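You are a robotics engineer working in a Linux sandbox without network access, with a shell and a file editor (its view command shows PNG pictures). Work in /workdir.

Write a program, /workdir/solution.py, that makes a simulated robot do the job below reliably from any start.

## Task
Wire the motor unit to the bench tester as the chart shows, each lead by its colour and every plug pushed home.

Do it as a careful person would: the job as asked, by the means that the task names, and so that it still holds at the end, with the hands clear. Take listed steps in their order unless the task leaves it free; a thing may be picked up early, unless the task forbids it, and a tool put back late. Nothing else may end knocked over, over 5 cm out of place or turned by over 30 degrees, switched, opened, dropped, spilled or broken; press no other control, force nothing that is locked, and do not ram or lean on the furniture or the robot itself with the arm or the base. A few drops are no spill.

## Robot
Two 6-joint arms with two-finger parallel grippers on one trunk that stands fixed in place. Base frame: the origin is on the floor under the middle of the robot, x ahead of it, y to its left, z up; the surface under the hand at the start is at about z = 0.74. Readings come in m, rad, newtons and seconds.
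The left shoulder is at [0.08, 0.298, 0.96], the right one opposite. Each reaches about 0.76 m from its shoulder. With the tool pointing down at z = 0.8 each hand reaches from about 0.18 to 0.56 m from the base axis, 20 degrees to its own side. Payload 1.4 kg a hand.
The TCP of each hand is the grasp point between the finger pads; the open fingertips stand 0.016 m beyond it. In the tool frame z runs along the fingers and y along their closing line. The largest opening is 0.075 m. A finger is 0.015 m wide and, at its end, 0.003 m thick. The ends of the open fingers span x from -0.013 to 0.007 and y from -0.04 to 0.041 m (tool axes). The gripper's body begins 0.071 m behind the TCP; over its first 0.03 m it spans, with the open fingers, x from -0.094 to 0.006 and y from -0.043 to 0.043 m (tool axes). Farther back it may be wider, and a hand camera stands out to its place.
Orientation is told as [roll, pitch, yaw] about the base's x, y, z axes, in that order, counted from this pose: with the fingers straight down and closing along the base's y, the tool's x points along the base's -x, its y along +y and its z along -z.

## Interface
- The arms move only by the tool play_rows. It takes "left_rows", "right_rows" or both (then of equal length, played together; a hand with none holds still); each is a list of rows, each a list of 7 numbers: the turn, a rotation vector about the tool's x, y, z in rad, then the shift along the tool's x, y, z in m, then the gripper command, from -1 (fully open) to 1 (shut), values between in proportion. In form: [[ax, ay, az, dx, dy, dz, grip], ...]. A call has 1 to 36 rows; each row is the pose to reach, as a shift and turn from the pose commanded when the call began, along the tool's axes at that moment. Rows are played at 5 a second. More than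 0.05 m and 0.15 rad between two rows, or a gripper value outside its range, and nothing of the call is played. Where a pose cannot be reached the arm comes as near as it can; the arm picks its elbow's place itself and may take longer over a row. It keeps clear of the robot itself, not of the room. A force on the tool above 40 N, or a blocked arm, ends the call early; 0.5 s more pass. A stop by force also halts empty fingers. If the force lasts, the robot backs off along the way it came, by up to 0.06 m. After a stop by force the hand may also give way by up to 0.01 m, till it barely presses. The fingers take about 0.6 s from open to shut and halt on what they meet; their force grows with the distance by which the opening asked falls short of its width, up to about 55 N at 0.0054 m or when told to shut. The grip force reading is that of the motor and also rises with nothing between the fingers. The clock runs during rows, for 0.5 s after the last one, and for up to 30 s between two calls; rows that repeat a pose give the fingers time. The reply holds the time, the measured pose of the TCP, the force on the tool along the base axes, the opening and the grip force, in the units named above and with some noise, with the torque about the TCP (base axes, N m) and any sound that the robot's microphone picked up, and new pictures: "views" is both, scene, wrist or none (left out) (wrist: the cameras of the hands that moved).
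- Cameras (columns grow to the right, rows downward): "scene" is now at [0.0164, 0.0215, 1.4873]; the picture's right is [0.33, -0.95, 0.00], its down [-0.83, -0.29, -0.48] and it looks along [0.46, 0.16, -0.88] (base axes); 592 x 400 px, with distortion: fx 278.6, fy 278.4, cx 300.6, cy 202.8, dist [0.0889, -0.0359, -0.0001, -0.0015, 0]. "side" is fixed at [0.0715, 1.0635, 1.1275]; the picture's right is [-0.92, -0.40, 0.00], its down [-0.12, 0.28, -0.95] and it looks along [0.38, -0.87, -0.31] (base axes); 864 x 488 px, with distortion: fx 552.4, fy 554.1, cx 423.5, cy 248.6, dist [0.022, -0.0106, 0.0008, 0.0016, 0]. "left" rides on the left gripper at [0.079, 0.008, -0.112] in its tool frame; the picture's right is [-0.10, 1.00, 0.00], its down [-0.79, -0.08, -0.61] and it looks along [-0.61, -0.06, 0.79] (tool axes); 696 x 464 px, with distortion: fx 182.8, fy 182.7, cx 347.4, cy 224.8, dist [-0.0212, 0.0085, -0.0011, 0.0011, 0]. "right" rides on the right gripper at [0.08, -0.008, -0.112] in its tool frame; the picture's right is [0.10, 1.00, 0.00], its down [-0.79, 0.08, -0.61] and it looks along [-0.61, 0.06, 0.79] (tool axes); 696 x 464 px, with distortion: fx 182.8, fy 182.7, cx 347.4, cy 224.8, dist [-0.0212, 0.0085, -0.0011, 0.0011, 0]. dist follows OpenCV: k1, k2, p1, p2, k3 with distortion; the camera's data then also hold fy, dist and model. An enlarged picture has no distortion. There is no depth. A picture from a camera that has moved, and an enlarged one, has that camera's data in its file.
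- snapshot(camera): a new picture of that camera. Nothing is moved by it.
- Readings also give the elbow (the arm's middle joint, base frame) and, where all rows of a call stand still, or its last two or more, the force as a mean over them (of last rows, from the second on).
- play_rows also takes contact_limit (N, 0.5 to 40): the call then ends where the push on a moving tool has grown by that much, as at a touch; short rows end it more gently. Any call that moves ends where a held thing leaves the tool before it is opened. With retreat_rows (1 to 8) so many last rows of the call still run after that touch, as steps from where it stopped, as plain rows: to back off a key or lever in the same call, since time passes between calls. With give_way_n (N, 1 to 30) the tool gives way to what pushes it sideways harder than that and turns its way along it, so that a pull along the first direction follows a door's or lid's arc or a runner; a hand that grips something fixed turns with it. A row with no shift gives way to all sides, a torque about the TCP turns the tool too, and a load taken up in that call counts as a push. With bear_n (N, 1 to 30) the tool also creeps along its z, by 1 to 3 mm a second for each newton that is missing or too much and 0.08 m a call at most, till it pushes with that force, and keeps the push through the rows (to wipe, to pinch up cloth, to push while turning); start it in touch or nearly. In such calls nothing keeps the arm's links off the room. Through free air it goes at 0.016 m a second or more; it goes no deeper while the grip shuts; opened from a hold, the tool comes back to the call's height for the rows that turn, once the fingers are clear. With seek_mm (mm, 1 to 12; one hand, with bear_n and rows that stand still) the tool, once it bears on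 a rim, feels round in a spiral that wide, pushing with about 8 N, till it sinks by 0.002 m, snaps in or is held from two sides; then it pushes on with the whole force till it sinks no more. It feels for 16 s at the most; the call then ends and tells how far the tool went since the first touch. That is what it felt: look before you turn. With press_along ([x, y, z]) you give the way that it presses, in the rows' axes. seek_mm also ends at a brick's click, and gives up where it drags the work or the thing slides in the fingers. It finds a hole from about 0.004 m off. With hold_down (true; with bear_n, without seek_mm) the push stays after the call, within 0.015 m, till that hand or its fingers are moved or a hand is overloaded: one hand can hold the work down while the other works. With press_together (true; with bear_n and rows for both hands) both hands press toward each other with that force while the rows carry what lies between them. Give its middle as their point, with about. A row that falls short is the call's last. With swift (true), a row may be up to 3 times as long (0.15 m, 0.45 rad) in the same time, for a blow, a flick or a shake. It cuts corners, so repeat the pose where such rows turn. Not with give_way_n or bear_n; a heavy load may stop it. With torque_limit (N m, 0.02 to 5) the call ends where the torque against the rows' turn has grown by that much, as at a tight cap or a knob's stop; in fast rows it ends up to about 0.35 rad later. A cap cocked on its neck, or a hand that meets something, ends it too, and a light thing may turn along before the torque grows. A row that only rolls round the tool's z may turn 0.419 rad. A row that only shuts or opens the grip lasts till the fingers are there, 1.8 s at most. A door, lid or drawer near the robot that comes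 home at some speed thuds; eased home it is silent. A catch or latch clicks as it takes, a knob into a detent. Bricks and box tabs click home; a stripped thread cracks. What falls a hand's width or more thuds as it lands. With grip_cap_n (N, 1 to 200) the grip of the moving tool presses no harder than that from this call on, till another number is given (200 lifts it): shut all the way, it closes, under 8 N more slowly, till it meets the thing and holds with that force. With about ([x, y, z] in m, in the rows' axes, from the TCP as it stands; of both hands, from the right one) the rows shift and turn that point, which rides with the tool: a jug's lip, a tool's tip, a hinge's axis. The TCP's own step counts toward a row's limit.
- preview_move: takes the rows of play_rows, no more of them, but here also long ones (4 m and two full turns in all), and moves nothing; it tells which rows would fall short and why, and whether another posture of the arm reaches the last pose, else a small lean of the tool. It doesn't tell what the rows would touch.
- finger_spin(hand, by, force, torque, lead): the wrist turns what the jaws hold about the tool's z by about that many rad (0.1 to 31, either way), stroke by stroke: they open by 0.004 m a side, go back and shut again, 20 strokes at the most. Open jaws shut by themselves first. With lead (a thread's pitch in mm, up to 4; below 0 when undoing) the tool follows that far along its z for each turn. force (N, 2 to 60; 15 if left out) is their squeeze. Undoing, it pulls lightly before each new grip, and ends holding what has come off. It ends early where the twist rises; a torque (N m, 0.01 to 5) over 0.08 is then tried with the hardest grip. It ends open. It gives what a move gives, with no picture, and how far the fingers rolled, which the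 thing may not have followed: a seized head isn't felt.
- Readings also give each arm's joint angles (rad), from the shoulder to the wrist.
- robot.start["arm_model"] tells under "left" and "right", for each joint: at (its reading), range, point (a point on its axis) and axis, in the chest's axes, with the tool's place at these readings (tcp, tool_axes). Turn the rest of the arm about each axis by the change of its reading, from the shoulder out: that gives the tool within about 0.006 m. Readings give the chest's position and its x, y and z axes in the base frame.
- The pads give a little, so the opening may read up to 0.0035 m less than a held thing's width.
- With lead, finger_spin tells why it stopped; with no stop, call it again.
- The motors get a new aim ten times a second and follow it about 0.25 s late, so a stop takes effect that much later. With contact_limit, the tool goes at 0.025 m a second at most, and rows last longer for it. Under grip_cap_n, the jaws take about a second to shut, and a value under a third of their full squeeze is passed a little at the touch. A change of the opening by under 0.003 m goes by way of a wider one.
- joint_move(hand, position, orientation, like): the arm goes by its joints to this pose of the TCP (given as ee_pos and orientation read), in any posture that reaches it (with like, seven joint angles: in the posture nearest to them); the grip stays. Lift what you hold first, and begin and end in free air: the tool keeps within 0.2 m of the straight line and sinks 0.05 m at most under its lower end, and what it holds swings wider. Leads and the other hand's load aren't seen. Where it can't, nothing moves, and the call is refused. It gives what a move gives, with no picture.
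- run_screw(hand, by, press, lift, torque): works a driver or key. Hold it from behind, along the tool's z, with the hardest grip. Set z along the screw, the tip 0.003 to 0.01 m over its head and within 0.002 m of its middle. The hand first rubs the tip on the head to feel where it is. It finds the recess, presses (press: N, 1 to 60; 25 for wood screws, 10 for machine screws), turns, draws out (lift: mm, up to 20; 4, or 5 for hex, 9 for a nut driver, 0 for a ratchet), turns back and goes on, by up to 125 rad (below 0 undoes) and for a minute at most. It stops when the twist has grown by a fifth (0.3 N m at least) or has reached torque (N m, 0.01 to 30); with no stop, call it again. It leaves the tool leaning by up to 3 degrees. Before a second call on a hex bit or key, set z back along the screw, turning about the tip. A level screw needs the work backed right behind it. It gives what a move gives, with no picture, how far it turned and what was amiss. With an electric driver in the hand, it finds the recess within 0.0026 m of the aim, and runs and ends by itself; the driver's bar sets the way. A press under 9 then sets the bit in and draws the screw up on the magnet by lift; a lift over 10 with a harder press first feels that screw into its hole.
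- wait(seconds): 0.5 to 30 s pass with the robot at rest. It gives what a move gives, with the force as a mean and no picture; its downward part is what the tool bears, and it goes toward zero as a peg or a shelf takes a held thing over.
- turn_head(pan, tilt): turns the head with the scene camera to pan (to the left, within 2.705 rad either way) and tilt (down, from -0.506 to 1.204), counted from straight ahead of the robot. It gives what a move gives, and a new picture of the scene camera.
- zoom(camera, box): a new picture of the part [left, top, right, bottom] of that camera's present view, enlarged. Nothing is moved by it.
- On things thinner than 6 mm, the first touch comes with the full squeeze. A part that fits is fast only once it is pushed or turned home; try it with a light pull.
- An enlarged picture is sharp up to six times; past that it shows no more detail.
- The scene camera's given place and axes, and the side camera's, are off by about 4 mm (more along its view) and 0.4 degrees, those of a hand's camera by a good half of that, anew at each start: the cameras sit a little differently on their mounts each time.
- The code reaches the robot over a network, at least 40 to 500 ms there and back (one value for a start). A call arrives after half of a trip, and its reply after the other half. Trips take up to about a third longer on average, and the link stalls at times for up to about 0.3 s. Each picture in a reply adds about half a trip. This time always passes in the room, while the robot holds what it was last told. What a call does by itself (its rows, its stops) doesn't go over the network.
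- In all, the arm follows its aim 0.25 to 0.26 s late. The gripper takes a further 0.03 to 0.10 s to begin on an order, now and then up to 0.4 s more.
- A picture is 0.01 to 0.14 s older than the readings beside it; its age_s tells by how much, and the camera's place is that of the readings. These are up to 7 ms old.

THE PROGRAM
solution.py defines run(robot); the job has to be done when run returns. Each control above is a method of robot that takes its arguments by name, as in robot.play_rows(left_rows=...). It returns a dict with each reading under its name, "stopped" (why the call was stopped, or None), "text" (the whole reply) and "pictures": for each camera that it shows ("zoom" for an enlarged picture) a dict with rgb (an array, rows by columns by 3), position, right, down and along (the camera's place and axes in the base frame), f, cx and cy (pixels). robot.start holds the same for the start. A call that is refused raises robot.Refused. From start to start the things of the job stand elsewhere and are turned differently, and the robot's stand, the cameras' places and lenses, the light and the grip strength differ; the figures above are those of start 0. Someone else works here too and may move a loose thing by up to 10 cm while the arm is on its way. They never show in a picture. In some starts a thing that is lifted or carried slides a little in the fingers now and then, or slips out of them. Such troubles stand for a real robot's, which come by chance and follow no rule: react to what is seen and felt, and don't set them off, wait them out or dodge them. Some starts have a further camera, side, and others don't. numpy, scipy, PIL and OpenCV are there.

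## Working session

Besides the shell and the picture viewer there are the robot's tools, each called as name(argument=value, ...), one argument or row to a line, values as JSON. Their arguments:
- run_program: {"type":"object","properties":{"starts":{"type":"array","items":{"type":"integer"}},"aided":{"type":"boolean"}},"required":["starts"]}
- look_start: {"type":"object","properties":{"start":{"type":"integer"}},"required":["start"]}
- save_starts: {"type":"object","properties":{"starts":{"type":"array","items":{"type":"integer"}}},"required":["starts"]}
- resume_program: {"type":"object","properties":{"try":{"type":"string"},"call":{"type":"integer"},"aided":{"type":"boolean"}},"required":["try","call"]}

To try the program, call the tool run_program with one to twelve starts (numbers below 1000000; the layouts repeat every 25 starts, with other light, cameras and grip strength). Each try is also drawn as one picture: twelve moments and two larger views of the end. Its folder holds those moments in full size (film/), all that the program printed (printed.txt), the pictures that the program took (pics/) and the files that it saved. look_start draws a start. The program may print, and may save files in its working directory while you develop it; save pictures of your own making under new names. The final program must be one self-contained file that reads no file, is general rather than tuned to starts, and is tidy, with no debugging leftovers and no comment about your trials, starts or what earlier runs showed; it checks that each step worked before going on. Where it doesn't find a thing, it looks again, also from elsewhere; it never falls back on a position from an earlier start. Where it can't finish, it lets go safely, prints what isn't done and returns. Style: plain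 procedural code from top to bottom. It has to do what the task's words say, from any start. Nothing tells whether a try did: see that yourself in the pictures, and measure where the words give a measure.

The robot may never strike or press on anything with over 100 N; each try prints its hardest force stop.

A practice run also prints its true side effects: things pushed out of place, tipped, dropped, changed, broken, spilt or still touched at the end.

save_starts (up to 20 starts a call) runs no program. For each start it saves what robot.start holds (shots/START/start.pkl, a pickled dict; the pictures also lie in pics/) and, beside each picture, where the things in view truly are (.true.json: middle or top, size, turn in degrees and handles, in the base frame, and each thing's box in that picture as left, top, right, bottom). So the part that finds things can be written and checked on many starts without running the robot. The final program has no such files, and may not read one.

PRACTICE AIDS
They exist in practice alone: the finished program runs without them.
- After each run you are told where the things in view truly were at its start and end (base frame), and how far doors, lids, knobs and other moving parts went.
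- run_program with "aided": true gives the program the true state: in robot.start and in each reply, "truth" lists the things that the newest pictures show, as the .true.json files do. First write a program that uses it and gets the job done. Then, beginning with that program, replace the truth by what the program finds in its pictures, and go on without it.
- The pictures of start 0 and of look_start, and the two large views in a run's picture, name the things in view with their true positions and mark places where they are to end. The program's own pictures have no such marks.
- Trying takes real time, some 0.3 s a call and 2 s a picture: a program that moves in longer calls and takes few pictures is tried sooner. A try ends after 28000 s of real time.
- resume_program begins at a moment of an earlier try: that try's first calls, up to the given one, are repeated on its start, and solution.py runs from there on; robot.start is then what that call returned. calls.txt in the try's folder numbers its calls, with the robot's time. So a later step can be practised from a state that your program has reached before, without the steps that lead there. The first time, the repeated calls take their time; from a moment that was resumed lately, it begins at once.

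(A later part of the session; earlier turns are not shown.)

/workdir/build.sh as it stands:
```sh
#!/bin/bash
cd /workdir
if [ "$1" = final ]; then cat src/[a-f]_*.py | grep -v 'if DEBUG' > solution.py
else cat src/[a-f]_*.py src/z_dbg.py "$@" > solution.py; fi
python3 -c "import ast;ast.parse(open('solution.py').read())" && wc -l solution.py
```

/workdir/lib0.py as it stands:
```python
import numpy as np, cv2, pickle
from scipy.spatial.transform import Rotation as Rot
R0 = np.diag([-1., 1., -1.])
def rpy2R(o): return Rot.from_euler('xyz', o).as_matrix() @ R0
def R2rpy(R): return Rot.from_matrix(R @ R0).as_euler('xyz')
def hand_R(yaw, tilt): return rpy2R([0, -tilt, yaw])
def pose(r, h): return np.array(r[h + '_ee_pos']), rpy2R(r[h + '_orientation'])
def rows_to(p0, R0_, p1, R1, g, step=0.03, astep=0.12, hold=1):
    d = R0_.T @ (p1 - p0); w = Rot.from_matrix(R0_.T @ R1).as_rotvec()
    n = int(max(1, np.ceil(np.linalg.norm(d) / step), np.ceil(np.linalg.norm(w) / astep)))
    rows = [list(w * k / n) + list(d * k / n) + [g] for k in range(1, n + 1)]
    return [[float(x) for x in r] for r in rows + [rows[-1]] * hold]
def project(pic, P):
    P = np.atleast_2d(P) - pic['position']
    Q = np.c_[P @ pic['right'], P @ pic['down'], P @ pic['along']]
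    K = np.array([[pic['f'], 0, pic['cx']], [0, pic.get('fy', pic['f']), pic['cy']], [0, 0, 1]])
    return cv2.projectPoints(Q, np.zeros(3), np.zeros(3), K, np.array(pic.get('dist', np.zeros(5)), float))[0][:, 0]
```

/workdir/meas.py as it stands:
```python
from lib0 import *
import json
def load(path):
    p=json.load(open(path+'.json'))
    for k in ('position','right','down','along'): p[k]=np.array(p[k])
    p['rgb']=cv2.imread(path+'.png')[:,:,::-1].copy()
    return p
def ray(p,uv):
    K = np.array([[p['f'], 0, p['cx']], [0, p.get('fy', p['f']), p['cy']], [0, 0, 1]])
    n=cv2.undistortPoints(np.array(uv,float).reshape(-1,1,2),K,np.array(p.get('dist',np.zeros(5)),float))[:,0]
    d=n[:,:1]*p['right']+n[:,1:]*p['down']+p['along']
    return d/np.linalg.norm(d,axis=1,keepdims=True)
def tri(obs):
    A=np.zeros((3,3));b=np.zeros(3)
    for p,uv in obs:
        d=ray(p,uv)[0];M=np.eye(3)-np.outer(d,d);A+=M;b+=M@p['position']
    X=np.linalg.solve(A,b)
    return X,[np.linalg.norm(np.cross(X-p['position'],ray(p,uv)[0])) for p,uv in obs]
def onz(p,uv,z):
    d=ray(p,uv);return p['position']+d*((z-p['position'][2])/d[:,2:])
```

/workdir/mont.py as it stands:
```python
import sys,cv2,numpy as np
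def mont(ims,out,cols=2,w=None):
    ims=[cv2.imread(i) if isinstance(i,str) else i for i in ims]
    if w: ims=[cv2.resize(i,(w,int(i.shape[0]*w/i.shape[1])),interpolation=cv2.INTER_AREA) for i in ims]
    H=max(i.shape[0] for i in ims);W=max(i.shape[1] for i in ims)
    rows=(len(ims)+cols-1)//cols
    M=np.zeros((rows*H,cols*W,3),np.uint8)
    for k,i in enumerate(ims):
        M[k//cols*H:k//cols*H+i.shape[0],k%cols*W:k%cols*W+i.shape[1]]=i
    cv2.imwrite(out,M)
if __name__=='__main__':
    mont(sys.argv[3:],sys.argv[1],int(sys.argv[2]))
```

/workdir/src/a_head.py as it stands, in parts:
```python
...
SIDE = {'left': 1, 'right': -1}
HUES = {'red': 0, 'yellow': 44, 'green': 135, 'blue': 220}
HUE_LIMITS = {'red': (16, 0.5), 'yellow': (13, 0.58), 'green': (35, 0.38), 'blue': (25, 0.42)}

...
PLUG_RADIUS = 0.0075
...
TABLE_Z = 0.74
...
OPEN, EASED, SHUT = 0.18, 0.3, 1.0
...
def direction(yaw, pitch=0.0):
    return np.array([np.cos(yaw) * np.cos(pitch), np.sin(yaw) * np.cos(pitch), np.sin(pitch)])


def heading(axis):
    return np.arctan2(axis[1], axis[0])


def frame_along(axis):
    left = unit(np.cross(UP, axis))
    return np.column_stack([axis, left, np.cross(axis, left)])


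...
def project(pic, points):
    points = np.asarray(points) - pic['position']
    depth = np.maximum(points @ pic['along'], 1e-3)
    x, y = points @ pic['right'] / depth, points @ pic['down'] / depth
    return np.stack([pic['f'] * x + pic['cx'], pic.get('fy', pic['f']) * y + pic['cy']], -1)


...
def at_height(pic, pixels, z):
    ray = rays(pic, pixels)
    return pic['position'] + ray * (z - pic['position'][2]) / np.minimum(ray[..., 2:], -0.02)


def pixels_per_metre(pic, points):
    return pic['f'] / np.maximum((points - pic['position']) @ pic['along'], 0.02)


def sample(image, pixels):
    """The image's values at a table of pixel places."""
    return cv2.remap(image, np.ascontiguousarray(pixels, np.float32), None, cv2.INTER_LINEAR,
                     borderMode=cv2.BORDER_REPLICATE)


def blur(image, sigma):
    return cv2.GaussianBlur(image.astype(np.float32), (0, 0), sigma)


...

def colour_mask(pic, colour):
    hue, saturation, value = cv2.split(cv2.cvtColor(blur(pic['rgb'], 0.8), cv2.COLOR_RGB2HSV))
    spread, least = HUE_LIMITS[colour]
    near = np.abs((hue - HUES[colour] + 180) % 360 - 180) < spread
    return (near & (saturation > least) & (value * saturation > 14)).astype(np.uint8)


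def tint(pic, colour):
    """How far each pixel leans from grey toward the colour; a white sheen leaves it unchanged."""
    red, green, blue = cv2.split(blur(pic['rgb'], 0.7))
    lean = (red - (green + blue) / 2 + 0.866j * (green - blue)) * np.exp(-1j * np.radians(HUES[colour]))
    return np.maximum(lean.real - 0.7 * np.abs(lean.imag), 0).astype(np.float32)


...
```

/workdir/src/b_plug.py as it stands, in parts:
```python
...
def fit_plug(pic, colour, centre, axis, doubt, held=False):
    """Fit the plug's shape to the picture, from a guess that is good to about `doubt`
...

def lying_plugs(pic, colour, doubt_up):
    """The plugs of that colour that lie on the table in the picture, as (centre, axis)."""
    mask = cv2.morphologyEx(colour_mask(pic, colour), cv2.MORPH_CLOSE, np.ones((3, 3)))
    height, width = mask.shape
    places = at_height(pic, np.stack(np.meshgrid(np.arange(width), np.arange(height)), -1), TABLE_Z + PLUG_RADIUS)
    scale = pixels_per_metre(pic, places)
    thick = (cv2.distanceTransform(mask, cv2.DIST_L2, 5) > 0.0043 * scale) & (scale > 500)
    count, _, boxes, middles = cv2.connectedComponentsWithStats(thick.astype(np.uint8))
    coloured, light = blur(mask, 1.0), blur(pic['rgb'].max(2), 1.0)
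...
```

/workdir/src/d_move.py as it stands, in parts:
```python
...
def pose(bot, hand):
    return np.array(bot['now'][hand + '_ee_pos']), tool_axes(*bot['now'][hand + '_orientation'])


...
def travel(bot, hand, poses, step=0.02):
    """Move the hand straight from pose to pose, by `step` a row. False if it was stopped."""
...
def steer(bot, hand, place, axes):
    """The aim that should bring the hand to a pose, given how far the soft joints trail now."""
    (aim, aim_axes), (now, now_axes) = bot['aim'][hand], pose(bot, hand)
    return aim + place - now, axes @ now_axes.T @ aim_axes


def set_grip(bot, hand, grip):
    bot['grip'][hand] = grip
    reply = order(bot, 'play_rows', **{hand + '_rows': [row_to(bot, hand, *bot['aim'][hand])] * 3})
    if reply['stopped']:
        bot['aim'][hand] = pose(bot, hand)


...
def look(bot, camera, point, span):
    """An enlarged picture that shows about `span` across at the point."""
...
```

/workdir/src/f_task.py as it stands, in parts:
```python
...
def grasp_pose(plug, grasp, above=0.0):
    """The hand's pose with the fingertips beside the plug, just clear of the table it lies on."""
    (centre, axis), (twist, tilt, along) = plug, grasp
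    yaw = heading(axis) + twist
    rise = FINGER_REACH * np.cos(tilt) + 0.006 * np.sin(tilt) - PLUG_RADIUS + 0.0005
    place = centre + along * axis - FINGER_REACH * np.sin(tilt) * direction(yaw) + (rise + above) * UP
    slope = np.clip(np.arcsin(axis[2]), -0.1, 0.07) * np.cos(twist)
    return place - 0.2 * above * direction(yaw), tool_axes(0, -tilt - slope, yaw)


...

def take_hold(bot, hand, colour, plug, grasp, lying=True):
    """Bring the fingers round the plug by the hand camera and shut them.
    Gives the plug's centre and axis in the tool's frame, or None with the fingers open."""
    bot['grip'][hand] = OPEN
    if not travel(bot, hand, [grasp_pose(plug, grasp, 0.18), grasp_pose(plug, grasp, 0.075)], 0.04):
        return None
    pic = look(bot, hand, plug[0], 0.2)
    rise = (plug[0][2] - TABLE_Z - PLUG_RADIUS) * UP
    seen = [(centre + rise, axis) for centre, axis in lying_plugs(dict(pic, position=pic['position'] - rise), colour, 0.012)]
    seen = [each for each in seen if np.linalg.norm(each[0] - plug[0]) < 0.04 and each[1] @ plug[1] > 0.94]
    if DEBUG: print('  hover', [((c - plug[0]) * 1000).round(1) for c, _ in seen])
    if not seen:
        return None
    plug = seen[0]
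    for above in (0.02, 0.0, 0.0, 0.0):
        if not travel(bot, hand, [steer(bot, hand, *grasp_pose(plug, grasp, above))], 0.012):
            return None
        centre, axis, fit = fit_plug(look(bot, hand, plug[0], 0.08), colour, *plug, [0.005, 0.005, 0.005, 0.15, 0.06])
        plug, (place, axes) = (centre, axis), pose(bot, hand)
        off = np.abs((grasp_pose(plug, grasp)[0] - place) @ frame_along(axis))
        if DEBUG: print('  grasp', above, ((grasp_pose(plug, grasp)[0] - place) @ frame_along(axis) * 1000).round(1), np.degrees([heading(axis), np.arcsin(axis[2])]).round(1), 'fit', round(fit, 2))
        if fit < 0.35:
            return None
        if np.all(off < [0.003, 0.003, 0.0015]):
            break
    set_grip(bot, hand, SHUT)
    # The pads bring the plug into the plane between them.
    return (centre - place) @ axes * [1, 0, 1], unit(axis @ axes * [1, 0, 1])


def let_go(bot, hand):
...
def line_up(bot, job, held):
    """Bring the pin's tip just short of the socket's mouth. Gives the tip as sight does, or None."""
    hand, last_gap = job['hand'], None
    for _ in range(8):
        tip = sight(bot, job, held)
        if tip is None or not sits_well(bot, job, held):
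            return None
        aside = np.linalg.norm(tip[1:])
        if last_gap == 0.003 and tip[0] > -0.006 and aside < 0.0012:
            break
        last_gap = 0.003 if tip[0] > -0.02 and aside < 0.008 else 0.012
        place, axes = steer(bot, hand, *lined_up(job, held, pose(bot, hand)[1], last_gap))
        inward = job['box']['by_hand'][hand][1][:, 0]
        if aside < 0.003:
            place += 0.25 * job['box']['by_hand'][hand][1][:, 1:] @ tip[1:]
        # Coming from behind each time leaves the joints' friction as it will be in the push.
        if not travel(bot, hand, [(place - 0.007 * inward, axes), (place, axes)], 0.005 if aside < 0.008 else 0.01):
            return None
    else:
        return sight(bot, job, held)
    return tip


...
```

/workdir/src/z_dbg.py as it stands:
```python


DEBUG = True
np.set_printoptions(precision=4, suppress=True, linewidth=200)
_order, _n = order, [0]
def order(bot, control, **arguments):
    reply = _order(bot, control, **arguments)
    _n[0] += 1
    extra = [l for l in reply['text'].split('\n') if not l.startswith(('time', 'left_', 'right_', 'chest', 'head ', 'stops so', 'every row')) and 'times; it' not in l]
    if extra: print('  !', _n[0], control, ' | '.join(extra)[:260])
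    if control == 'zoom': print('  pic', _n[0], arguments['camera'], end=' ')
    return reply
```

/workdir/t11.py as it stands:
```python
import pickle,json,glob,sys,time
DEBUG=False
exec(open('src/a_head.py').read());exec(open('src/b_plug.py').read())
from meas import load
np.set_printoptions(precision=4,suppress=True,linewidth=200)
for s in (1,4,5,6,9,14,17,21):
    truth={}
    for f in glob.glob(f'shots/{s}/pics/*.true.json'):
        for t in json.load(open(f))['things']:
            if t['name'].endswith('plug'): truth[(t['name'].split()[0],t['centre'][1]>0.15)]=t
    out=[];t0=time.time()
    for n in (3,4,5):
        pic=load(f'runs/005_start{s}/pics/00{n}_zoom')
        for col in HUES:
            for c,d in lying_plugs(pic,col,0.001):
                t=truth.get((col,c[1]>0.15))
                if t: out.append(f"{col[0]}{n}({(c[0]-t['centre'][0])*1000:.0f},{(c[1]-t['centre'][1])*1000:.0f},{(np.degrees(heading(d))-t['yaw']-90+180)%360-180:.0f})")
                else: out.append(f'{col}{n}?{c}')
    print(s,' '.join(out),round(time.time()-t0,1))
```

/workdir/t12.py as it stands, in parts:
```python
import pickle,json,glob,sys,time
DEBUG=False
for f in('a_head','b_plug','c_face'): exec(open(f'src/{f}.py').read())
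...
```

View /workdir/runs/012_start0/film.png

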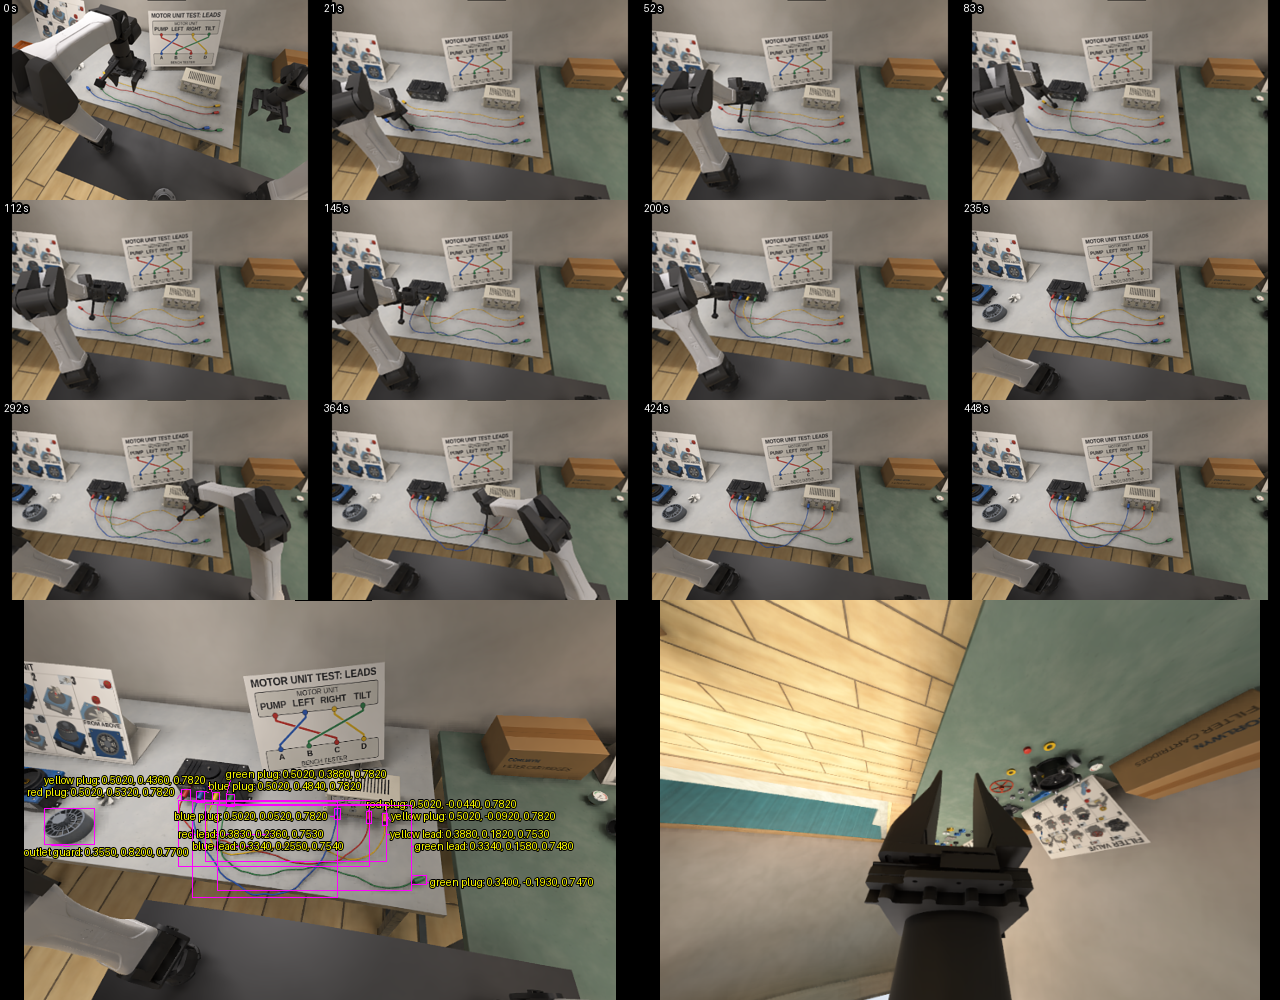

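```bash
cd /workdir && sed -i "s/'stops so', 'every row'))/'stops so', 'every row', 'left joints', 'right joints'))/" src/z_dbg.py && cat > dev.py <<'EOF'
import pickle,json,glob,sys,time
DEBUG=True
for f in sorted(glob.glob('/workdir/src/[a-f]_*.py')): exec(open(f).read())
from meas import load
from mont import mont
np.set_printoptions(precision=4,suppress=True,linewidth=200)
def pics(run): return sorted(f[:-4] for f in glob.glob(f'/workdir/runs/{run}/pics/*_zoom.png'))
def callpic(run,n):
    """picture of call n"""
    kinds=[l.split()[3] for l in open(f'/workdir/runs/{run}/calls.txt')]
    return load(pics(run)[kinds[:n].count('zoom')-1])
EOF
cat > t14.py <<'EOF'
exec(open('dev.py').read())
pic=callpic('012_start0',108)
lying_plugs(pic,'green',0.001)
m=colour_mask(pic,'green')
mont([pic['rgb'][:,:,::-1],np.dstack([m*255]*3)],'tmp/m.png',2)
print(len(open('runs/012_start0/calls.txt').readlines()))
EOF
python3 t14.py; grep -v "cand\|joints allow.*\]$\|held\|face " runs/012_start0/printed.txt | grep -A200 "=== 78" | sed -E 's/pic [0-9]+ (left|right|scene)//g' | awk '/tip/{printf "%s",$0;next}{print}' | sed -E 's/ +/ /g; s/\] \[[^]]*\]/]/g' | cut -c1-260 | grep -v "^check\|^ ! " | head -70
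```

```text
253
=== 78 s motor unit yellow try 1 [-0. 0.75 0. ]
 hover [array([ 6.3, 16.3, 6.8])]
 grasp 0.02 [ -2.5 3.5 -17.6] fit 0.83
 grasp 0.0 [-2.7 -0.3 -2.1] fit 0.8
 grasp 0.0 [-0.2 0. -0.1] fit 0.82
 width 0.0126 55.2 [-2.7, -1.1, 1.0]
 tip [-20.9 -5.6 -1.6] tip [-9.3 0.4 3.9] tip [-3.4 0.3 -0.8] tip [ 5.9 0. -0.2] ! 60 play_rows left joints allow a turn about the tool's z of: [1.745, -2.269] | heard: snap
 home heard: snap [-19.2, -1.9, 1.0]
found motor unit blue [0.339 0.6213 0.7473] 61.0 clutter 0.0
=== 128 s motor unit blue try 1 [-0. 0.75 0. ]
 hover [array([ 4.3, 20.8, 7.9])]
 grasp 0.02 [ -0.2 0. -17.1] fit 0.86
 grasp 0.0 [ 0.3 -0.6 0.2] fit 0.78
 width 0.0126 54.6 [-1.1, -1.7, 1.8]
 tip [-21.6 -6.9 0.1] tip [-8.7 1.1 1.6] tip [-3.8 0.4 0.9] tip [ 5.6 -0. -0.3] ! 82 play_rows left joints allow a turn about the tool's z of: [1.571, -2.443] | heard: snap
 home heard: snap [-16.6, -2.2, -0.8]
found motor unit red [0.4315 0.5874 0.7474] 61.0 clutter 0.0
=== 173 s motor unit red try 1 [-0. 0.75 0. ]
 hover [array([ 5.9, 16.5, 6.9])]
 grasp 0.02 [ -1.6 3.4 -14.3] fit 0.87
 grasp 0.0 [-0.9 0.2 -0.4] fit 0.83
 width 0.0126 54.7 [-1.2, -1.2, 1.0]
 tip [-19.8 -5.5 2.8] tip [-2.3 -0.6 -0. ] tip [ 5.7 -0.1 -0.2] ! 102 play_rows left joints allow a turn about the tool's z of: [1.571, -2.443] | heard: snap
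 home heard: snap [-16.5, -3.9, -1.1]
found tester blue [ 0.3242 -0.1241 0.7473] -66.0 clutter 0.063
found tester red [ 0.4323 -0.1554 0.7473] -69.0 clutter 0.0
=== 235 s tester red try 1 [0.14 0.75 0. ]
 hover [array([ 4.4, -6.6, 1.2])]
 grasp 0.02 [ -2.3 1.8 -17.7] fit 0.84
 grasp 0.0 [-3.1 -1.6 -2.8] fit 0.78
 grasp 0.0 [-2.6 -1.5 -1.2] fit 0.78
 width 0.0126 54.9 [1.0, 2.1, 4.0]
 tip [-49.5 -2.2 10.8] tip [-10.6 -1.7 2.2] tip [-2.9 0. 0.5] tip [ 5.7 0.2 -0.2] ! 146 play_rows right joints allow a turn about the tool's z of: [1.571, -2.618] | heard: snap
 home heard: snap [-17.9, -2.9, 1.0]
found tester blue [ 0.3241 -0.124 0.7473] -66.0 clutter 0.052
found tester yellow [ 0.4788 -0.1609 0.7473] -57.0 clutter 0.0
=== 285 s tester yellow try 1 [0. 0.75 0. ]
 hover [array([ 2.2, -5.5, -0.4])]
 grasp 0.02 [ 0.1 6.6 -16. ] fit 0.84
 grasp 0.0 [-0.5 2.1 -1.8] fit 0.84
 grasp 0.0 [-0.4 2. -1.8] fit 0.84
 grasp 0.0 [-0.4 2. -1.8] fit 0.82
 width 0.0126 54.7 [-6.1, -1.1, 8.6]
 tip [-25.1 -3.9 3.3] tip [-9.5 1.7 2.9] tip [-2.8 0.3 0.3] tip [ 5.6 0.1 -0.2] ! 173 play_rows right joints allow a turn about the tool's z of: [1.571, -2.443] | heard: snap
 home heard: snap [-20.0, -3.9, 2.6]
found tester blue [ 0.3241 -0.1241 0.7473] -65.0 clutter 0.058
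=== 338 s tester blue try 1 [0.28 0.75 0. ]
 hover [array([11.3, -9.4, 3.8])]
 grasp 0.02 [ -4.3 2.5 -20.7] fit 0.82
 grasp 0.0 [-3.4 1.8 -4.4] fit 0.72
 grasp 0.0 [-3.5 1.9 -3.9] fit 0.73
 grasp 0.0 [-3.6 1.3 -3.5] fit 0.76
 width 0.0126 54.8 [-7.7, 6.0, 24.1]
 tip [-13.7 -0.7 -9. ] tip [-13.1 1.1 -2. ] tip [ 0.3 -0.6 1.6] tip [-3.5 0.9 2. ] tip [-3.2 -0.9 1.1] tip [-3. 0.6 -0.5] tip [ 7.3 0.1 -0.6] ! 207 play_rows right joints allow a turn about the tool's z of: [1.396, -2.793] | heard: snap
 home heard: snap [-10.7, 0.8, -1.4]
 check motor unit green home [ 0.4 0.2 -0. ] 0.87
 check tester blue home [ 0.3 -0.1 -0. ] 0.86
 check motor unit green home [ 0.4 0.2 -0. ] 0.9
 check tester blue home [ 0.3 -0.1 -0. ] 0.87
 check motor unit green home [ 0.4 0.1 -0. ] 0.88
 check tester blue home [ 0.2 -0.1 -0. ] 0.88
Not done: the green plug is not home in socket 2 from the left of the tester
```

View /workdir/tmp/m.png

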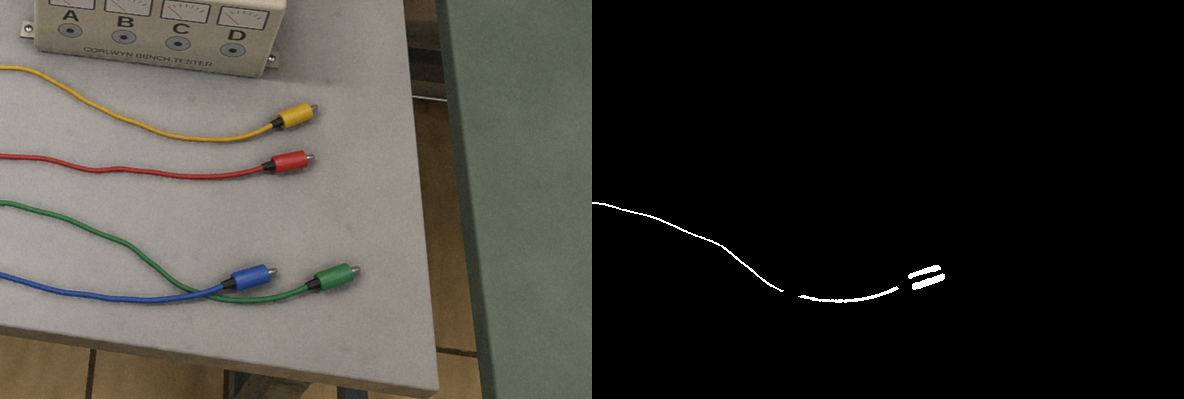

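```bash
cd /workdir && cat > t15.py <<'EOF'
exec(open('dev.py').read())
S={c:[] for c in HUES};T=[]
for s in range(25):
    for cam in('scene','left','right'):
        b=f'shots/{s}/pics/000_{cam}';pic=load(b);rgb=pic['rgb'].astype(np.float32)
        hsv=cv2.cvtColor(rgb,cv2.COLOR_RGB2HSV)
        pale=rgb[(hsv[...,1]<0.25)&(hsv[...,2]>60)]
        w=np.median(pale/pale.mean(1,keepdims=True),0);T.append(np.r_[w,np.median(pale.mean(1))])
        hb=cv2.cvtColor(rgb/w,cv2.COLOR_RGB2HSV)
        for t in json.load(open(b+'.true.json'))['things']:
            if t['name'].endswith('plug'):
                c=t['name'].split()[0];l,tp,r,bt=t['box']
                if min(r-l,bt-tp)<7 or min(l,tp)<0: continue
                a=hb[tp:bt+1,l:r+1].reshape(-1,3);a0=hsv[tp:bt+1,l:r+1].reshape(-1,3)
                dh=(a[:,0]-HUES[c]+180)%360-180;ok=(abs(dh)<40)&(a[:,1]>.25)
                if ok.sum()<15: continue
                k=np.argsort(-(a[:,1]*a[:,2]*ok))[:ok.sum()//2]
                S[c].append([np.median(dh[k]),np.median(a[k,1]),np.median((a0[k,0]-HUES[c]+180)%360-180),np.median(a0[k,1]),np.median(a0[k,2])])
print('white',np.percentile(T,[0,5,50,95,100],axis=0).round(2).T)
for c in S: print(c,len(S[c]),'balanced dh, sat | raw dh, sat, v\n',np.percentile(S[c],[0,5,50,95,100],axis=0).round(2).T)
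EOF
python3 t15.py
```

```text
Traceback (most recent call last):
  File "/workdir/t15.py", line 12, in <module>
    c=t['name'].split()[0];l,tp,r,bt=t['box']
                                     ~^^^^^^^
KeyError: 'box'
```

```bash
cd /workdir && sed -i "s/if t\['name'\].endswith('plug'):/if t['name'].endswith('plug') and 'box' in t:/" t15.py && python3 t15.py
```

```text
white [[  0.95   0.98   1.03   1.09   1.1 ]
 [  0.99   1.     1.01   1.03   1.04]
 [  0.87   0.9    0.95   1.     1.02]
 [ 99.67 106.23 130.   153.07 163.67]]
red 124 balanced dh, sat | raw dh, sat, v
 [[ -3.47  -0.64   1.3    2.97   4.78]
 [  0.48   0.53   0.59   0.67   0.73]
 [ -1.82   0.68   3.45   5.85   8.52]
 [  0.51   0.54   0.62   0.69   0.76]
 [ 95.   116.15 150.   199.17 241.  ]]
yellow 117 balanced dh, sat | raw dh, sat, v
 [[ -2.32  -1.51   0.68   4.25  15.07]
 [  0.45   0.51   0.6    0.69   0.74]
 [ -6.26  -2.86   0.56   4.49   8.31]
 [  0.47   0.56   0.63   0.71   0.74]
 [104.   125.8  183.   236.2  255.  ]]
green 128 balanced dh, sat | raw dh, sat, v
 [[ -2.5    1.91   6.11  11.46  16.17]
 [  0.34   0.38   0.43   0.52   0.56]
 [-25.5  -13.99  -0.2    9.    14.39]
 [  0.31   0.37   0.43   0.52   0.59]
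 [ 74.    86.   118.   158.6  188.  ]]
blue 130 balanced dh, sat | raw dh, sat, v
 [[  1.09   1.58   2.82   4.02   4.58]
 [  0.49   0.54   0.61   0.72   0.76]
 [ -1.89  -0.82   1.38   3.24   5.6 ]
 [  0.4    0.5    0.58   0.7    0.77]
 [ 71.    97.35 134.75 178.55 215.  ]]
```

```bash
cd /workdir && python3 - <<'EOF'
s=open('src/a_head.py').read()
s=s.replace("{'red': (16, 0.5), 'yellow': (13, 0.58), 'green': (35, 0.38), 'blue': (25, 0.42)}","{'red': (16, 0.45), 'yellow': (14, 0.54), 'green': (35, 0.34), 'blue': (25, 0.42)}")
s=s.replace("'green': 135, 'blue': 220}","'green': 138, 'blue': 222}")
old=s[s.index("def colour_mask"):s.index("def tint")]
new='''def colour_mask(pic, colour, strictness=1.0):
    """Pixels of that colour, once the camera's cast is taken off by the picture's pale parts."""
    rgb = blur(pic['rgb'], 0.8) + 1
    some = rgb[::4, ::4].reshape(-1, 3)
    pale = np.vstack([some[(some.min(1) > 0.75 * some.max(1)) & (some.min(1) > 50)], np.ones(3)])
    white = np.median(pale / pale.mean(1, keepdims=True), 0).astype(np.float32)
    hue, saturation, value = cv2.split(cv2.cvtColor(rgb / white, cv2.COLOR_RGB2HSV))
    spread, least = HUE_LIMITS[colour]
    near = np.abs((hue - HUES[colour] + 180) % 360 - 180) < spread
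    return (near & (saturation > strictness * least) & (value * saturation > 14)).astype(np.uint8)


'''
open('src/a_head.py','w').write(s.replace(old,new))
s=open('src/b_plug.py').read()
old=s[s.index("def lying_plugs"):]
new='''def likeliest_axis(pic, coloured, centre):
    """The level axis that best explains a coloured blob as a barrel with its dark sleeve and
    its cable behind it, and a score for that."""
    frames = np.array([frame_along(direction(yaw)) for yaw in np.radians(np.arange(0, 360, 10))])
    body = [[s, t, 0] for s in (-0.011, 0.011) for t in (-0.005, 0.005)]
    flanks = [[s, t, 0] for s in (-0.008, 0.008) for t in (-0.013, 0.013)]
    sleeve = [[-s, 0, 0.001] for s in (0.017, 0.019, 0.021)]
    cable = [[-s, 0, 0] for s in (0.026, 0.029, 0.032)]

    def seen(image, spots):
        return sample(image, project(pic, centre + np.array(spots) @ frames.transpose(0, 2, 1))).mean(1)

    light = blur(pic['rgb'].max(2), 1.0)
    dark = np.clip(1 - seen(light, sleeve) / (seen(light, body) + 1), 0, 1)
    score = seen(coloured, body) - seen(coloured, flanks) + dark + 0.5 * seen(coloured, cable)
    return frames[score.argmax(), :, 0], score.max()


def lying_plugs(pic, colour, doubt_up):
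    """The plugs of that colour that lie on the table in the picture, as (centre, axis)."""
    height, width = pic['rgb'].shape[:2]
    pixels = np.stack(np.meshgrid(np.arange(width), np.arange(height)), -1)
    scale = pixels_per_metre(pic, at_height(pic, pixels, TABLE_Z + PLUG_RADIUS))
    plugs = []
    for strictness in (0.7, 1.0, 0.45):
        mask = cv2.morphologyEx(colour_mask(pic, colour, strictness), cv2.MORPH_CLOSE, np.ones((3, 3)))
        thick = (cv2.distanceTransform(mask, cv2.DIST_L2, 5) > 0.0043 * scale) & (scale > 500)
        _, _, blobs, middles = cv2.connectedComponentsWithStats(thick.astype(np.uint8))
        for blob, middle in list(zip(blobs, middles))[1:30]:
            centre = at_height(pic, middle, TABLE_Z + PLUG_RADIUS)
            if blob[2:4].max() > 0.05 * pixels_per_metre(pic, centre) or any(
                    np.linalg.norm(centre - other) < 0.016 for other, _ in plugs):
                continue
            axis, score = likeliest_axis(pic, blur(mask, 1.0), centre)
            if score > 1.0:
                centre, axis, fit = fit_plug(pic, colour, centre, axis, [0.01, 0.01, doubt_up, 0.4, 0.08])
                if DEBUG > 1: print('   cand', colour, strictness, centre, np.degrees(heading(axis)).round(), 'fit', round(fit, 2), 'score', score)
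                if fit > 0.5:
                    plugs.append((centre, axis))
    return plugs
'''
open('src/b_plug.py','w').write(s.replace(old,new))
s=open('src/f_task.py').read()
old=s[s.index("    plug = seen[0]\n"):s.index("    set_grip(bot, hand, SHUT)")]
new='''    plug = seen[0]
    for above in (0.02, 0.0, 0.0, 0.0):
        if not travel(bot, hand, [steer(bot, hand, *grasp_pose(plug, grasp, above))], 0.012):
            return None
        centre, axis, fit = fit_plug(look(bot, hand, plug[0], 0.08), colour, *plug, [0.005, 0.005, 0.005, 0.15, 0.06])
        plug, (place, axes) = (centre, axis), pose(bot, hand)
        off = np.abs((grasp_pose(plug, grasp)[0] - place) @ frame_along(axis))
        if DEBUG: print('  grasp', above, ((grasp_pose(plug, grasp)[0] - place) @ frame_along(axis) * 1000).round(1), np.degrees([heading(axis), np.arcsin(axis[2])]).round(1), 'fit', round(fit, 2), 'F', bot['now'][hand + '_force'])
        if fit < 0.35:
            return None
        if above:
            free_force = bot['now'][hand + '_force'][2]
        elif np.all(off < [0.004, 0.004, 0.002]) or bot['now'][hand + '_force'][2] > free_force + 4:
            break
    if np.any(off > [0.008, 0.007, 0.006]):
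        return None
'''
s=s.replace(old,new).replace("PLUG_RADIUS + 0.0005","PLUG_RADIUS + 0.001").replace("aside < 0.0012","aside < 0.0015").replace("def take_hold(bot, hand, colour, plug, grasp, lying=True)","def take_hold(bot, hand, colour, plug, grasp)")
open('src/f_task.py','w').write(s)
EOF
sed -i "s/^DEBUG=False/DEBUG=0/" t11.py; python3 t11.py; python3 t12.py | head -8 | cut -c1-90; python3 - <<'EOF'
exec(open('/workdir/dev.py').read())
DEBUG=2
lying_plugs(callpic('012_start0',108),'green',0.001)
for n in (12,44,66,88,130):
    try: p=callpic('012_start0',n)
    except Exception as e: print(e);continue
    print(n);[lying_plugs(p,c,0.012) for c in HUES]
EOF
./build.sh
```

```text
1 r3(2,-6,-0) y3(2,-5,-2) g3(1,-6,1) b3(2,-6,-0) b3(372,-384,121) r4(365,212,-114) y4(306,168,-119) y4(2,-5,-1) g4(477,382,-111) b4(4,-5,1) r5(5,-6,1) y5(6,-5,0) g5(5,-6,1) b5(4,-5,1) 4.8
4 r3(-7,7,0) y3(-7,8,0) g3(-8,8,-0) b3(-8,7,-0) y4(-6,-1,-10) r5(-7,3,0) y5(-6,3,1) g5(-7,3,-0) 2.2
5 r3(2,5,-0) y3(2,6,-0) g3(1,5,-0) b3(1,4,-0) r4(2,5,-0) y4(2,6,-0) g4(1,6,1) b4(1,4,-0) r5(5,1,0) y5(6,1,1) g5(5,1,0) b5(5,1,0) 3.2
6 r3(7,5,-0) y3(8,7,-1) g3(7,6,-1) b3(6,5,-0) b3(-36,-113,-36) y4(6,3,0) g4(6,3,-1) r5(6,3,1) y5(6,3,1) g5(6,3,-1) b5(5,4,-0) 2.6
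9 r3(5,7,-1) y3(5,7,-1) g3(5,7,-1) b3(4,7,0) r5(2,6,1) y5(2,5,1) b5(2,6,1) 2.2
14 r3(3,5,0) y3(3,5,-0) g3(3,3,1) b3(3,2,1) r4(7,3,1) y4(7,3,2) g4(6,4,1) r5(7,3,1) y5(7,3,2) g5(6,4,2) b5(5,3,2) 2.3
17 r3(-11,-6,-2) y3(-12,-7,-1) g3(-12,-8,-1) b3(-10,-7,-1) r4(-11,-6,-2) y4(-12,-7,-1) b4(-10,-6,2) r5(-10,0,1) y5(-10,1,0) g5(-9,0,2) b5(-9,1,0) 2.7
21 r3(-2,-2,0) y3(-2,-1,-1) g3(-2,-1,0) b3(-3,-2,0) r4(-2,-2,-1) r5(-2,-2,-2) y5(-1,-3,-0) g5(-3,-3,1) 2.1
1 (['red', 'blue', 'yellow', 'green'], ['blue', 'green', 'red', 'yellow']) 3 [0.518 0.356 
4 (['red', 'blue', 'yellow', 'green'], ['blue', 'green', 'red', 'yellow']) 3 [0.459 0.418 
5 (['red', 'blue', 'yellow', 'green'], ['blue', 'green', 'red', 'yellow']) 3 [0.568 0.266 
6 (['red', 'blue', 'yellow', 'green'], ['blue', 'green', 'red', 'yellow']) 3 [0.474 0.416 
9 (['red', 'blue', 'yellow', 'green'], ['blue', 'green', 'red', 'yellow']) 3 [0.521 0.417 
14 (['red', 'blue', 'yellow', 'green'], ['blue', 'green', 'red', 'yellow']) 3 [0.47  0.466
17 (['red', 'blue', 'yellow', 'green'], ['blue', 'green', 'red', 'yellow']) 3 [0.554 0.255
21 (['red', 'blue', 'yellow', 'green'], ['blue', 'green', 'red', 'yellow']) 3 [0.464 0.46 
   cand green 0.7 [ 0.3344 -0.1898  0.7473] -62.0 fit 0.76 score 1.9385309
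12
   cand red 0.7 [0.4403 0.6054 0.7567] 62.0 fit 0.88 score 1.8395448
   cand red 1.0 [0.4405 0.6057 0.7565] 62.0 fit 0.87 score 1.7182324
   cand red 0.45 [0.4405 0.6057 0.7565] 62.0 fit 0.87 score 1.8872709
   cand yellow 0.7 [0.4884 0.6057 0.758 ] 62.0 fit 0.85 score 1.7071564
   cand yellow 1.0 [0.4887 0.6059 0.7579] 62.0 fit 0.84 score 1.6113433
   cand yellow 0.45 [0.4888 0.6059 0.7578] 62.0 fit 0.82 score 1.6900406
   cand green 0.7 [0.3777 0.5744 0.7529] 59.0 fit 0.84 score 1.7767228
   cand green 1.0 [0.3779 0.5747 0.7527] 59.0 fit 0.82 score 1.4056895
   cand blue 0.7 [0.3454 0.6422 0.7539] 60.0 fit 0.88 score 1.8359909
   cand blue 1.0 [0.3455 0.6423 0.7538] 60.0 fit 0.86 score 1.8101511
   cand blue 0.45 [0.3455 0.6423 0.7539] 60.0 fit 0.86 score 1.8174378
44
   cand red 0.7 [0.4363 0.6028 0.7533] 62.0 fit 0.82 score 1.979689
   cand red 1.0 [0.4364 0.603  0.7531] 62.0 fit 0.81 score 1.74002
   cand red 0.45 [0.6337 0.6265 0.7475] 0.0 fit 0.0 score 1.0560786
   cand yellow 0.7 [0.4839 0.6036 0.7543] 62.0 fit 0.86 score 1.8815264
   cand yellow 0.7 [0.5784 0.6124 0.7475] 40.0 fit 0.0 score 1.4128026
   cand yellow 1.0 [0.4839 0.6035 0.7544] 62.0 fit 0.86 score 1.5848426
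   cand yellow 1.0 [0.5773 0.6114 0.7475] 40.0 fit 0.0 score 1.4192507
   cand yellow 0.45 [0.4839 0.6036 0.7543] 62.0 fit 0.86 score 1.8874409
   cand yellow 0.45 [0.5787 0.6129 0.7475] 40.0 fit 0.0 score 1.4123206
66
   cand red 0.7 [0.4356 0.5932 0.74  ] 62.0 fit 0.88 score 2.1759145
   cand yellow 0.7 [0.5245 0.4514 0.7487] -179.0 fit 0.85 score 2.0318859
   cand green 0.7 [0.5257 0.4025 0.746 ] 0.0 fit 0.84 score 1.9721645
   cand blue 0.7 [0.3431 0.6293 0.7377] 61.0 fit 0.88 score 2.1700332
88
   cand red 0.7 [0.4354 0.593  0.7402] 61.0 fit 0.83 score 2.1597598
   cand yellow 0.7 [0.5242 0.4511 0.7492] -179.0 fit 0.85 score 2.0294137
   cand green 0.7 [0.5245 0.4015 0.7476] -0.0 fit 0.86 score 1.9563385
   cand blue 0.7 [0.5246 0.5019 0.7484] -180.0 fit 0.83 score 2.0239336
130
   cand red 0.7 [ 0.4367 -0.162   0.7486] -70.0 fit 0.86 score 1.911336
   cand yellow 0.7 [ 0.4838 -0.1681  0.7478] -59.0 fit 0.88 score 1.9108183
   cand green 0.7 [ 0.3342 -0.2053  0.7561] 35.0 fit 0.66 score 1.0592837
   cand green 1.0 [ 0.3343 -0.2054  0.7561] 35.0 fit 0.64 score 1.1031969
   cand green 0.45 [ 0.3343 -0.2052  0.7562] 35.0 fit 0.65 score 1.0590308
1017 solution.py
```

```bash
cd /workdir && python3 - <<'EOF'
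exec(open('/workdir/dev.py').read())
DEBUG=2
ims=[]
for p,c in ((load('runs/005_start6/pics/003_zoom'),'blue'),(load('runs/005_start1/pics/004_zoom'),'green'),(callpic('012_start0',130),'green')):
    im=p['rgb'][:,:,::-1].copy()
    for x,d in lying_plugs(p,c,0.001):
        a,b=project(p,[x,x+0.03*d]).astype(int);cv2.arrowedLine(im,tuple(a),tuple(b),(255,0,255),1)
    ims.append(im)
mont(ims,'tmp/m.png',3,560)
EOF
```

```text
   cand blue 0.7 [0.2562 0.5761 0.7474] 64.0 fit 0.89 score 2.095059
   cand blue 0.7 [0.2157 0.4591 0.7475] 28.0 fit 0.45 score 1.1796657
   cand blue 1.0 [0.6113 0.8772 0.7476] -110.0 fit 0.43 score 1.1422247
   cand blue 1.0 [0.2143 0.4583 0.7475] 28.0 fit 0.51 score 1.1121857
   cand blue 0.45 [0.6126 0.8487 0.7475] -90.0 fit 0.35 score 1.3926296
   cand green 0.7 [0.7927 0.0687 0.7477] -168.0 fit 0.46 score 1.1875058
   cand green 0.7 [0.3352 0.4063 0.7475] 50.0 fit 0.48 score 1.686565
   cand green 1.0 [0.7927 0.0687 0.7477] -168.0 fit 0.45 score 1.1463585
   cand green 1.0 [0.3353 0.4064 0.7475] 50.0 fit 0.48 score 1.6093578
   cand green 0.45 [0.793  0.0673 0.7477] -176.0 fit 0.55 score 1.2181906
   cand green 0.45 [0.3353 0.4064 0.7475] 50.0 fit 0.48 score 1.6523614
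   cand green 0.7 [ 0.3346 -0.216   0.7489] 36.0 fit 0.36 score 1.0592837
   cand green 1.0 [ 0.3364 -0.2147  0.7488] 36.0 fit 0.29 score 1.1031969
   cand green 0.45 [ 0.3347 -0.2161  0.7488] 36.0 fit 0.36 score 1.0590308
```

View /workdir/tmp/m.png

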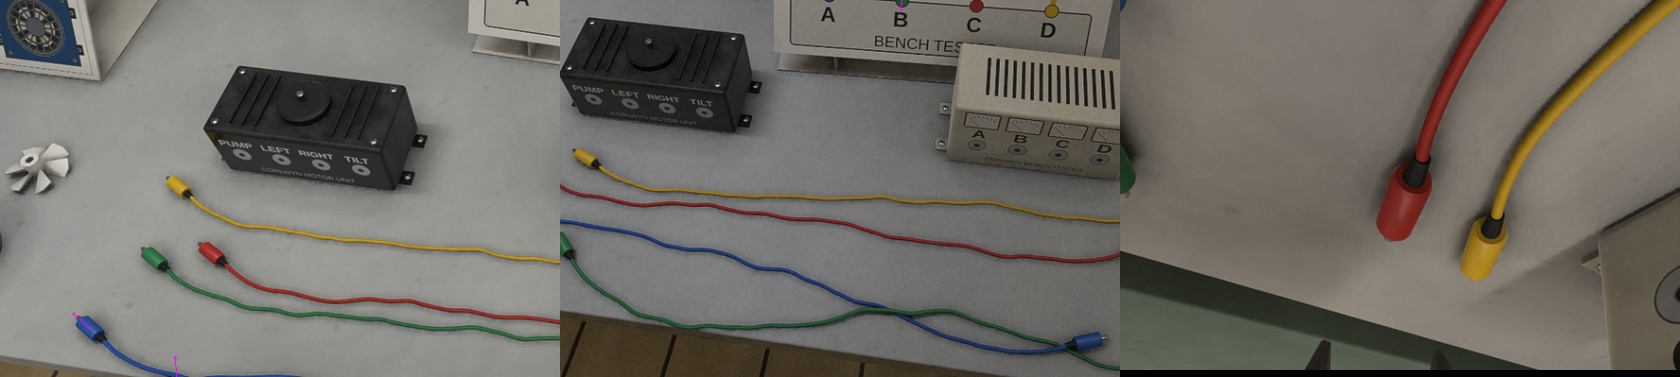

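```bash
cd /workdir && python3 - <<'EOF'
s=open('src/b_plug.py').read()
old=s[s.index("    plugs = []\n    for strictness"):]
new='''    plugs, blobs_taken = [], []
    for strictness in (0.7, 1.0, 0.45):
        mask = cv2.morphologyEx(colour_mask(pic, colour, strictness), cv2.MORPH_CLOSE, np.ones((3, 3)))
        thick = (cv2.distanceTransform(mask, cv2.DIST_L2, 5) > 0.0043 * scale) & (scale > 500)
        _, _, blobs, middles = cv2.connectedComponentsWithStats(thick.astype(np.uint8))
        for blob, middle in list(zip(blobs, middles))[1:30]:
            place = at_height(pic, middle, TABLE_Z + PLUG_RADIUS)
            size = 0.018 * pixels_per_metre(pic, place)
            if (blob[2:4].max() > 3 * size or min(*middle, *([width, height] - middle)) < size
                    or any(np.linalg.norm(middle - taken) < size for taken in blobs_taken)):
                continue
            axis, score = likeliest_axis(pic, blur(mask, 1.0), place)
            if score > 1.0:
                centre, axis, fit = fit_plug(pic, colour, place, axis, [0.01, 0.01, doubt_up, 0.4, 0.08])
                if DEBUG > 1: print('   cand', colour, strictness, centre, np.degrees(heading(axis)).round(), 'fit', round(fit, 2), 'score', score)
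                if fit > 0.52:
                    plugs.append((centre, axis))
                    blobs_taken.append(middle)
    return plugs
'''
open('src/b_plug.py','w').write(s.replace(old,new))
EOF
cat > src/z_dbg.py <<'EOF'


DEBUG = True
np.set_printoptions(precision=4, suppress=True, linewidth=200)
import builtins
_log = open('log.txt', 'w', buffering=1)
def print(*a, **k):
    builtins.print(*a, **k, file=_log)
    if a and isinstance(a[0], str) and a[0].startswith(('Not done', 'All four')): builtins.print(*a)
_order, _n = order, [0]
def order(bot, control, **arguments):
    reply = _order(bot, control, **arguments)
    _n[0] += 1
    extra = [l for l in reply['text'].split('\n') if not l.startswith(('time', 'left_', 'right_', 'chest', 'head ', 'stops so', 'every row', 'left joints', 'right joints')) and 'times; it' not in l]
    if extra: print('  !', _n[0], control, ' | '.join(extra)[:260])
    if control == 'zoom': print('  #%d' % _n[0], end=' ')
    return reply
EOF
cat > summ.py <<'EOF'
import sys,glob,re
for run in sorted(sum([glob.glob(f'/workdir/runs/{a}*') for a in sys.argv[1:]],[])):
    try: t=open(run+'/log.txt').read()
    except OSError: print(run,'no log');continue
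    out=[]
    for part in t.split('=== ')[1:]:
        head=part.split('\n')[0].split()
        m=re.match(r'(\d+) s (motor unit|tester) (\w+) try (\d+) (.*)',part.split('\n')[0])
        tag=m[2][0].upper()+m[3][0]
        ev=''
        if m[5].startswith('None'): ev+=' CLEAR'
        if 'hover []' in part: ev+=' nohover'
        w=re.search(r'width ([\d.]+)',part)
        if w and not 0.012<float(w[1])<0.0135: ev+=' w'+w[1]
        ev+=' MISS'*part.count('MISS')
        for k in('pop','thud','stopped','short by','room'):
            if k in part: ev+=f' {k}*{part.count(k)}'
        if 'home heard: snap' not in part: ev+=' NOSNAP'
        fits=[float(x) for x in re.findall(r'held .* fit ([\d.]+)',part)]
        if fits and min(fits)<0.62: ev+=f' fit{min(fits)}'
        faces=[int(x) for x in re.findall(r'face (\d+) of',part)]
        if faces and min(faces)<30: ev+=f' face{min(faces)}'
        out.append(f"{tag}{part.count('tip [')}{'('+m[1]+'s'+ev+')' if ev else ''}")
    print(run.split('/')[-1],' '.join(out),'|',t.strip().split('\n')[-1][-60:])
EOF
./build.sh
```

```text
1024 solution.py
```

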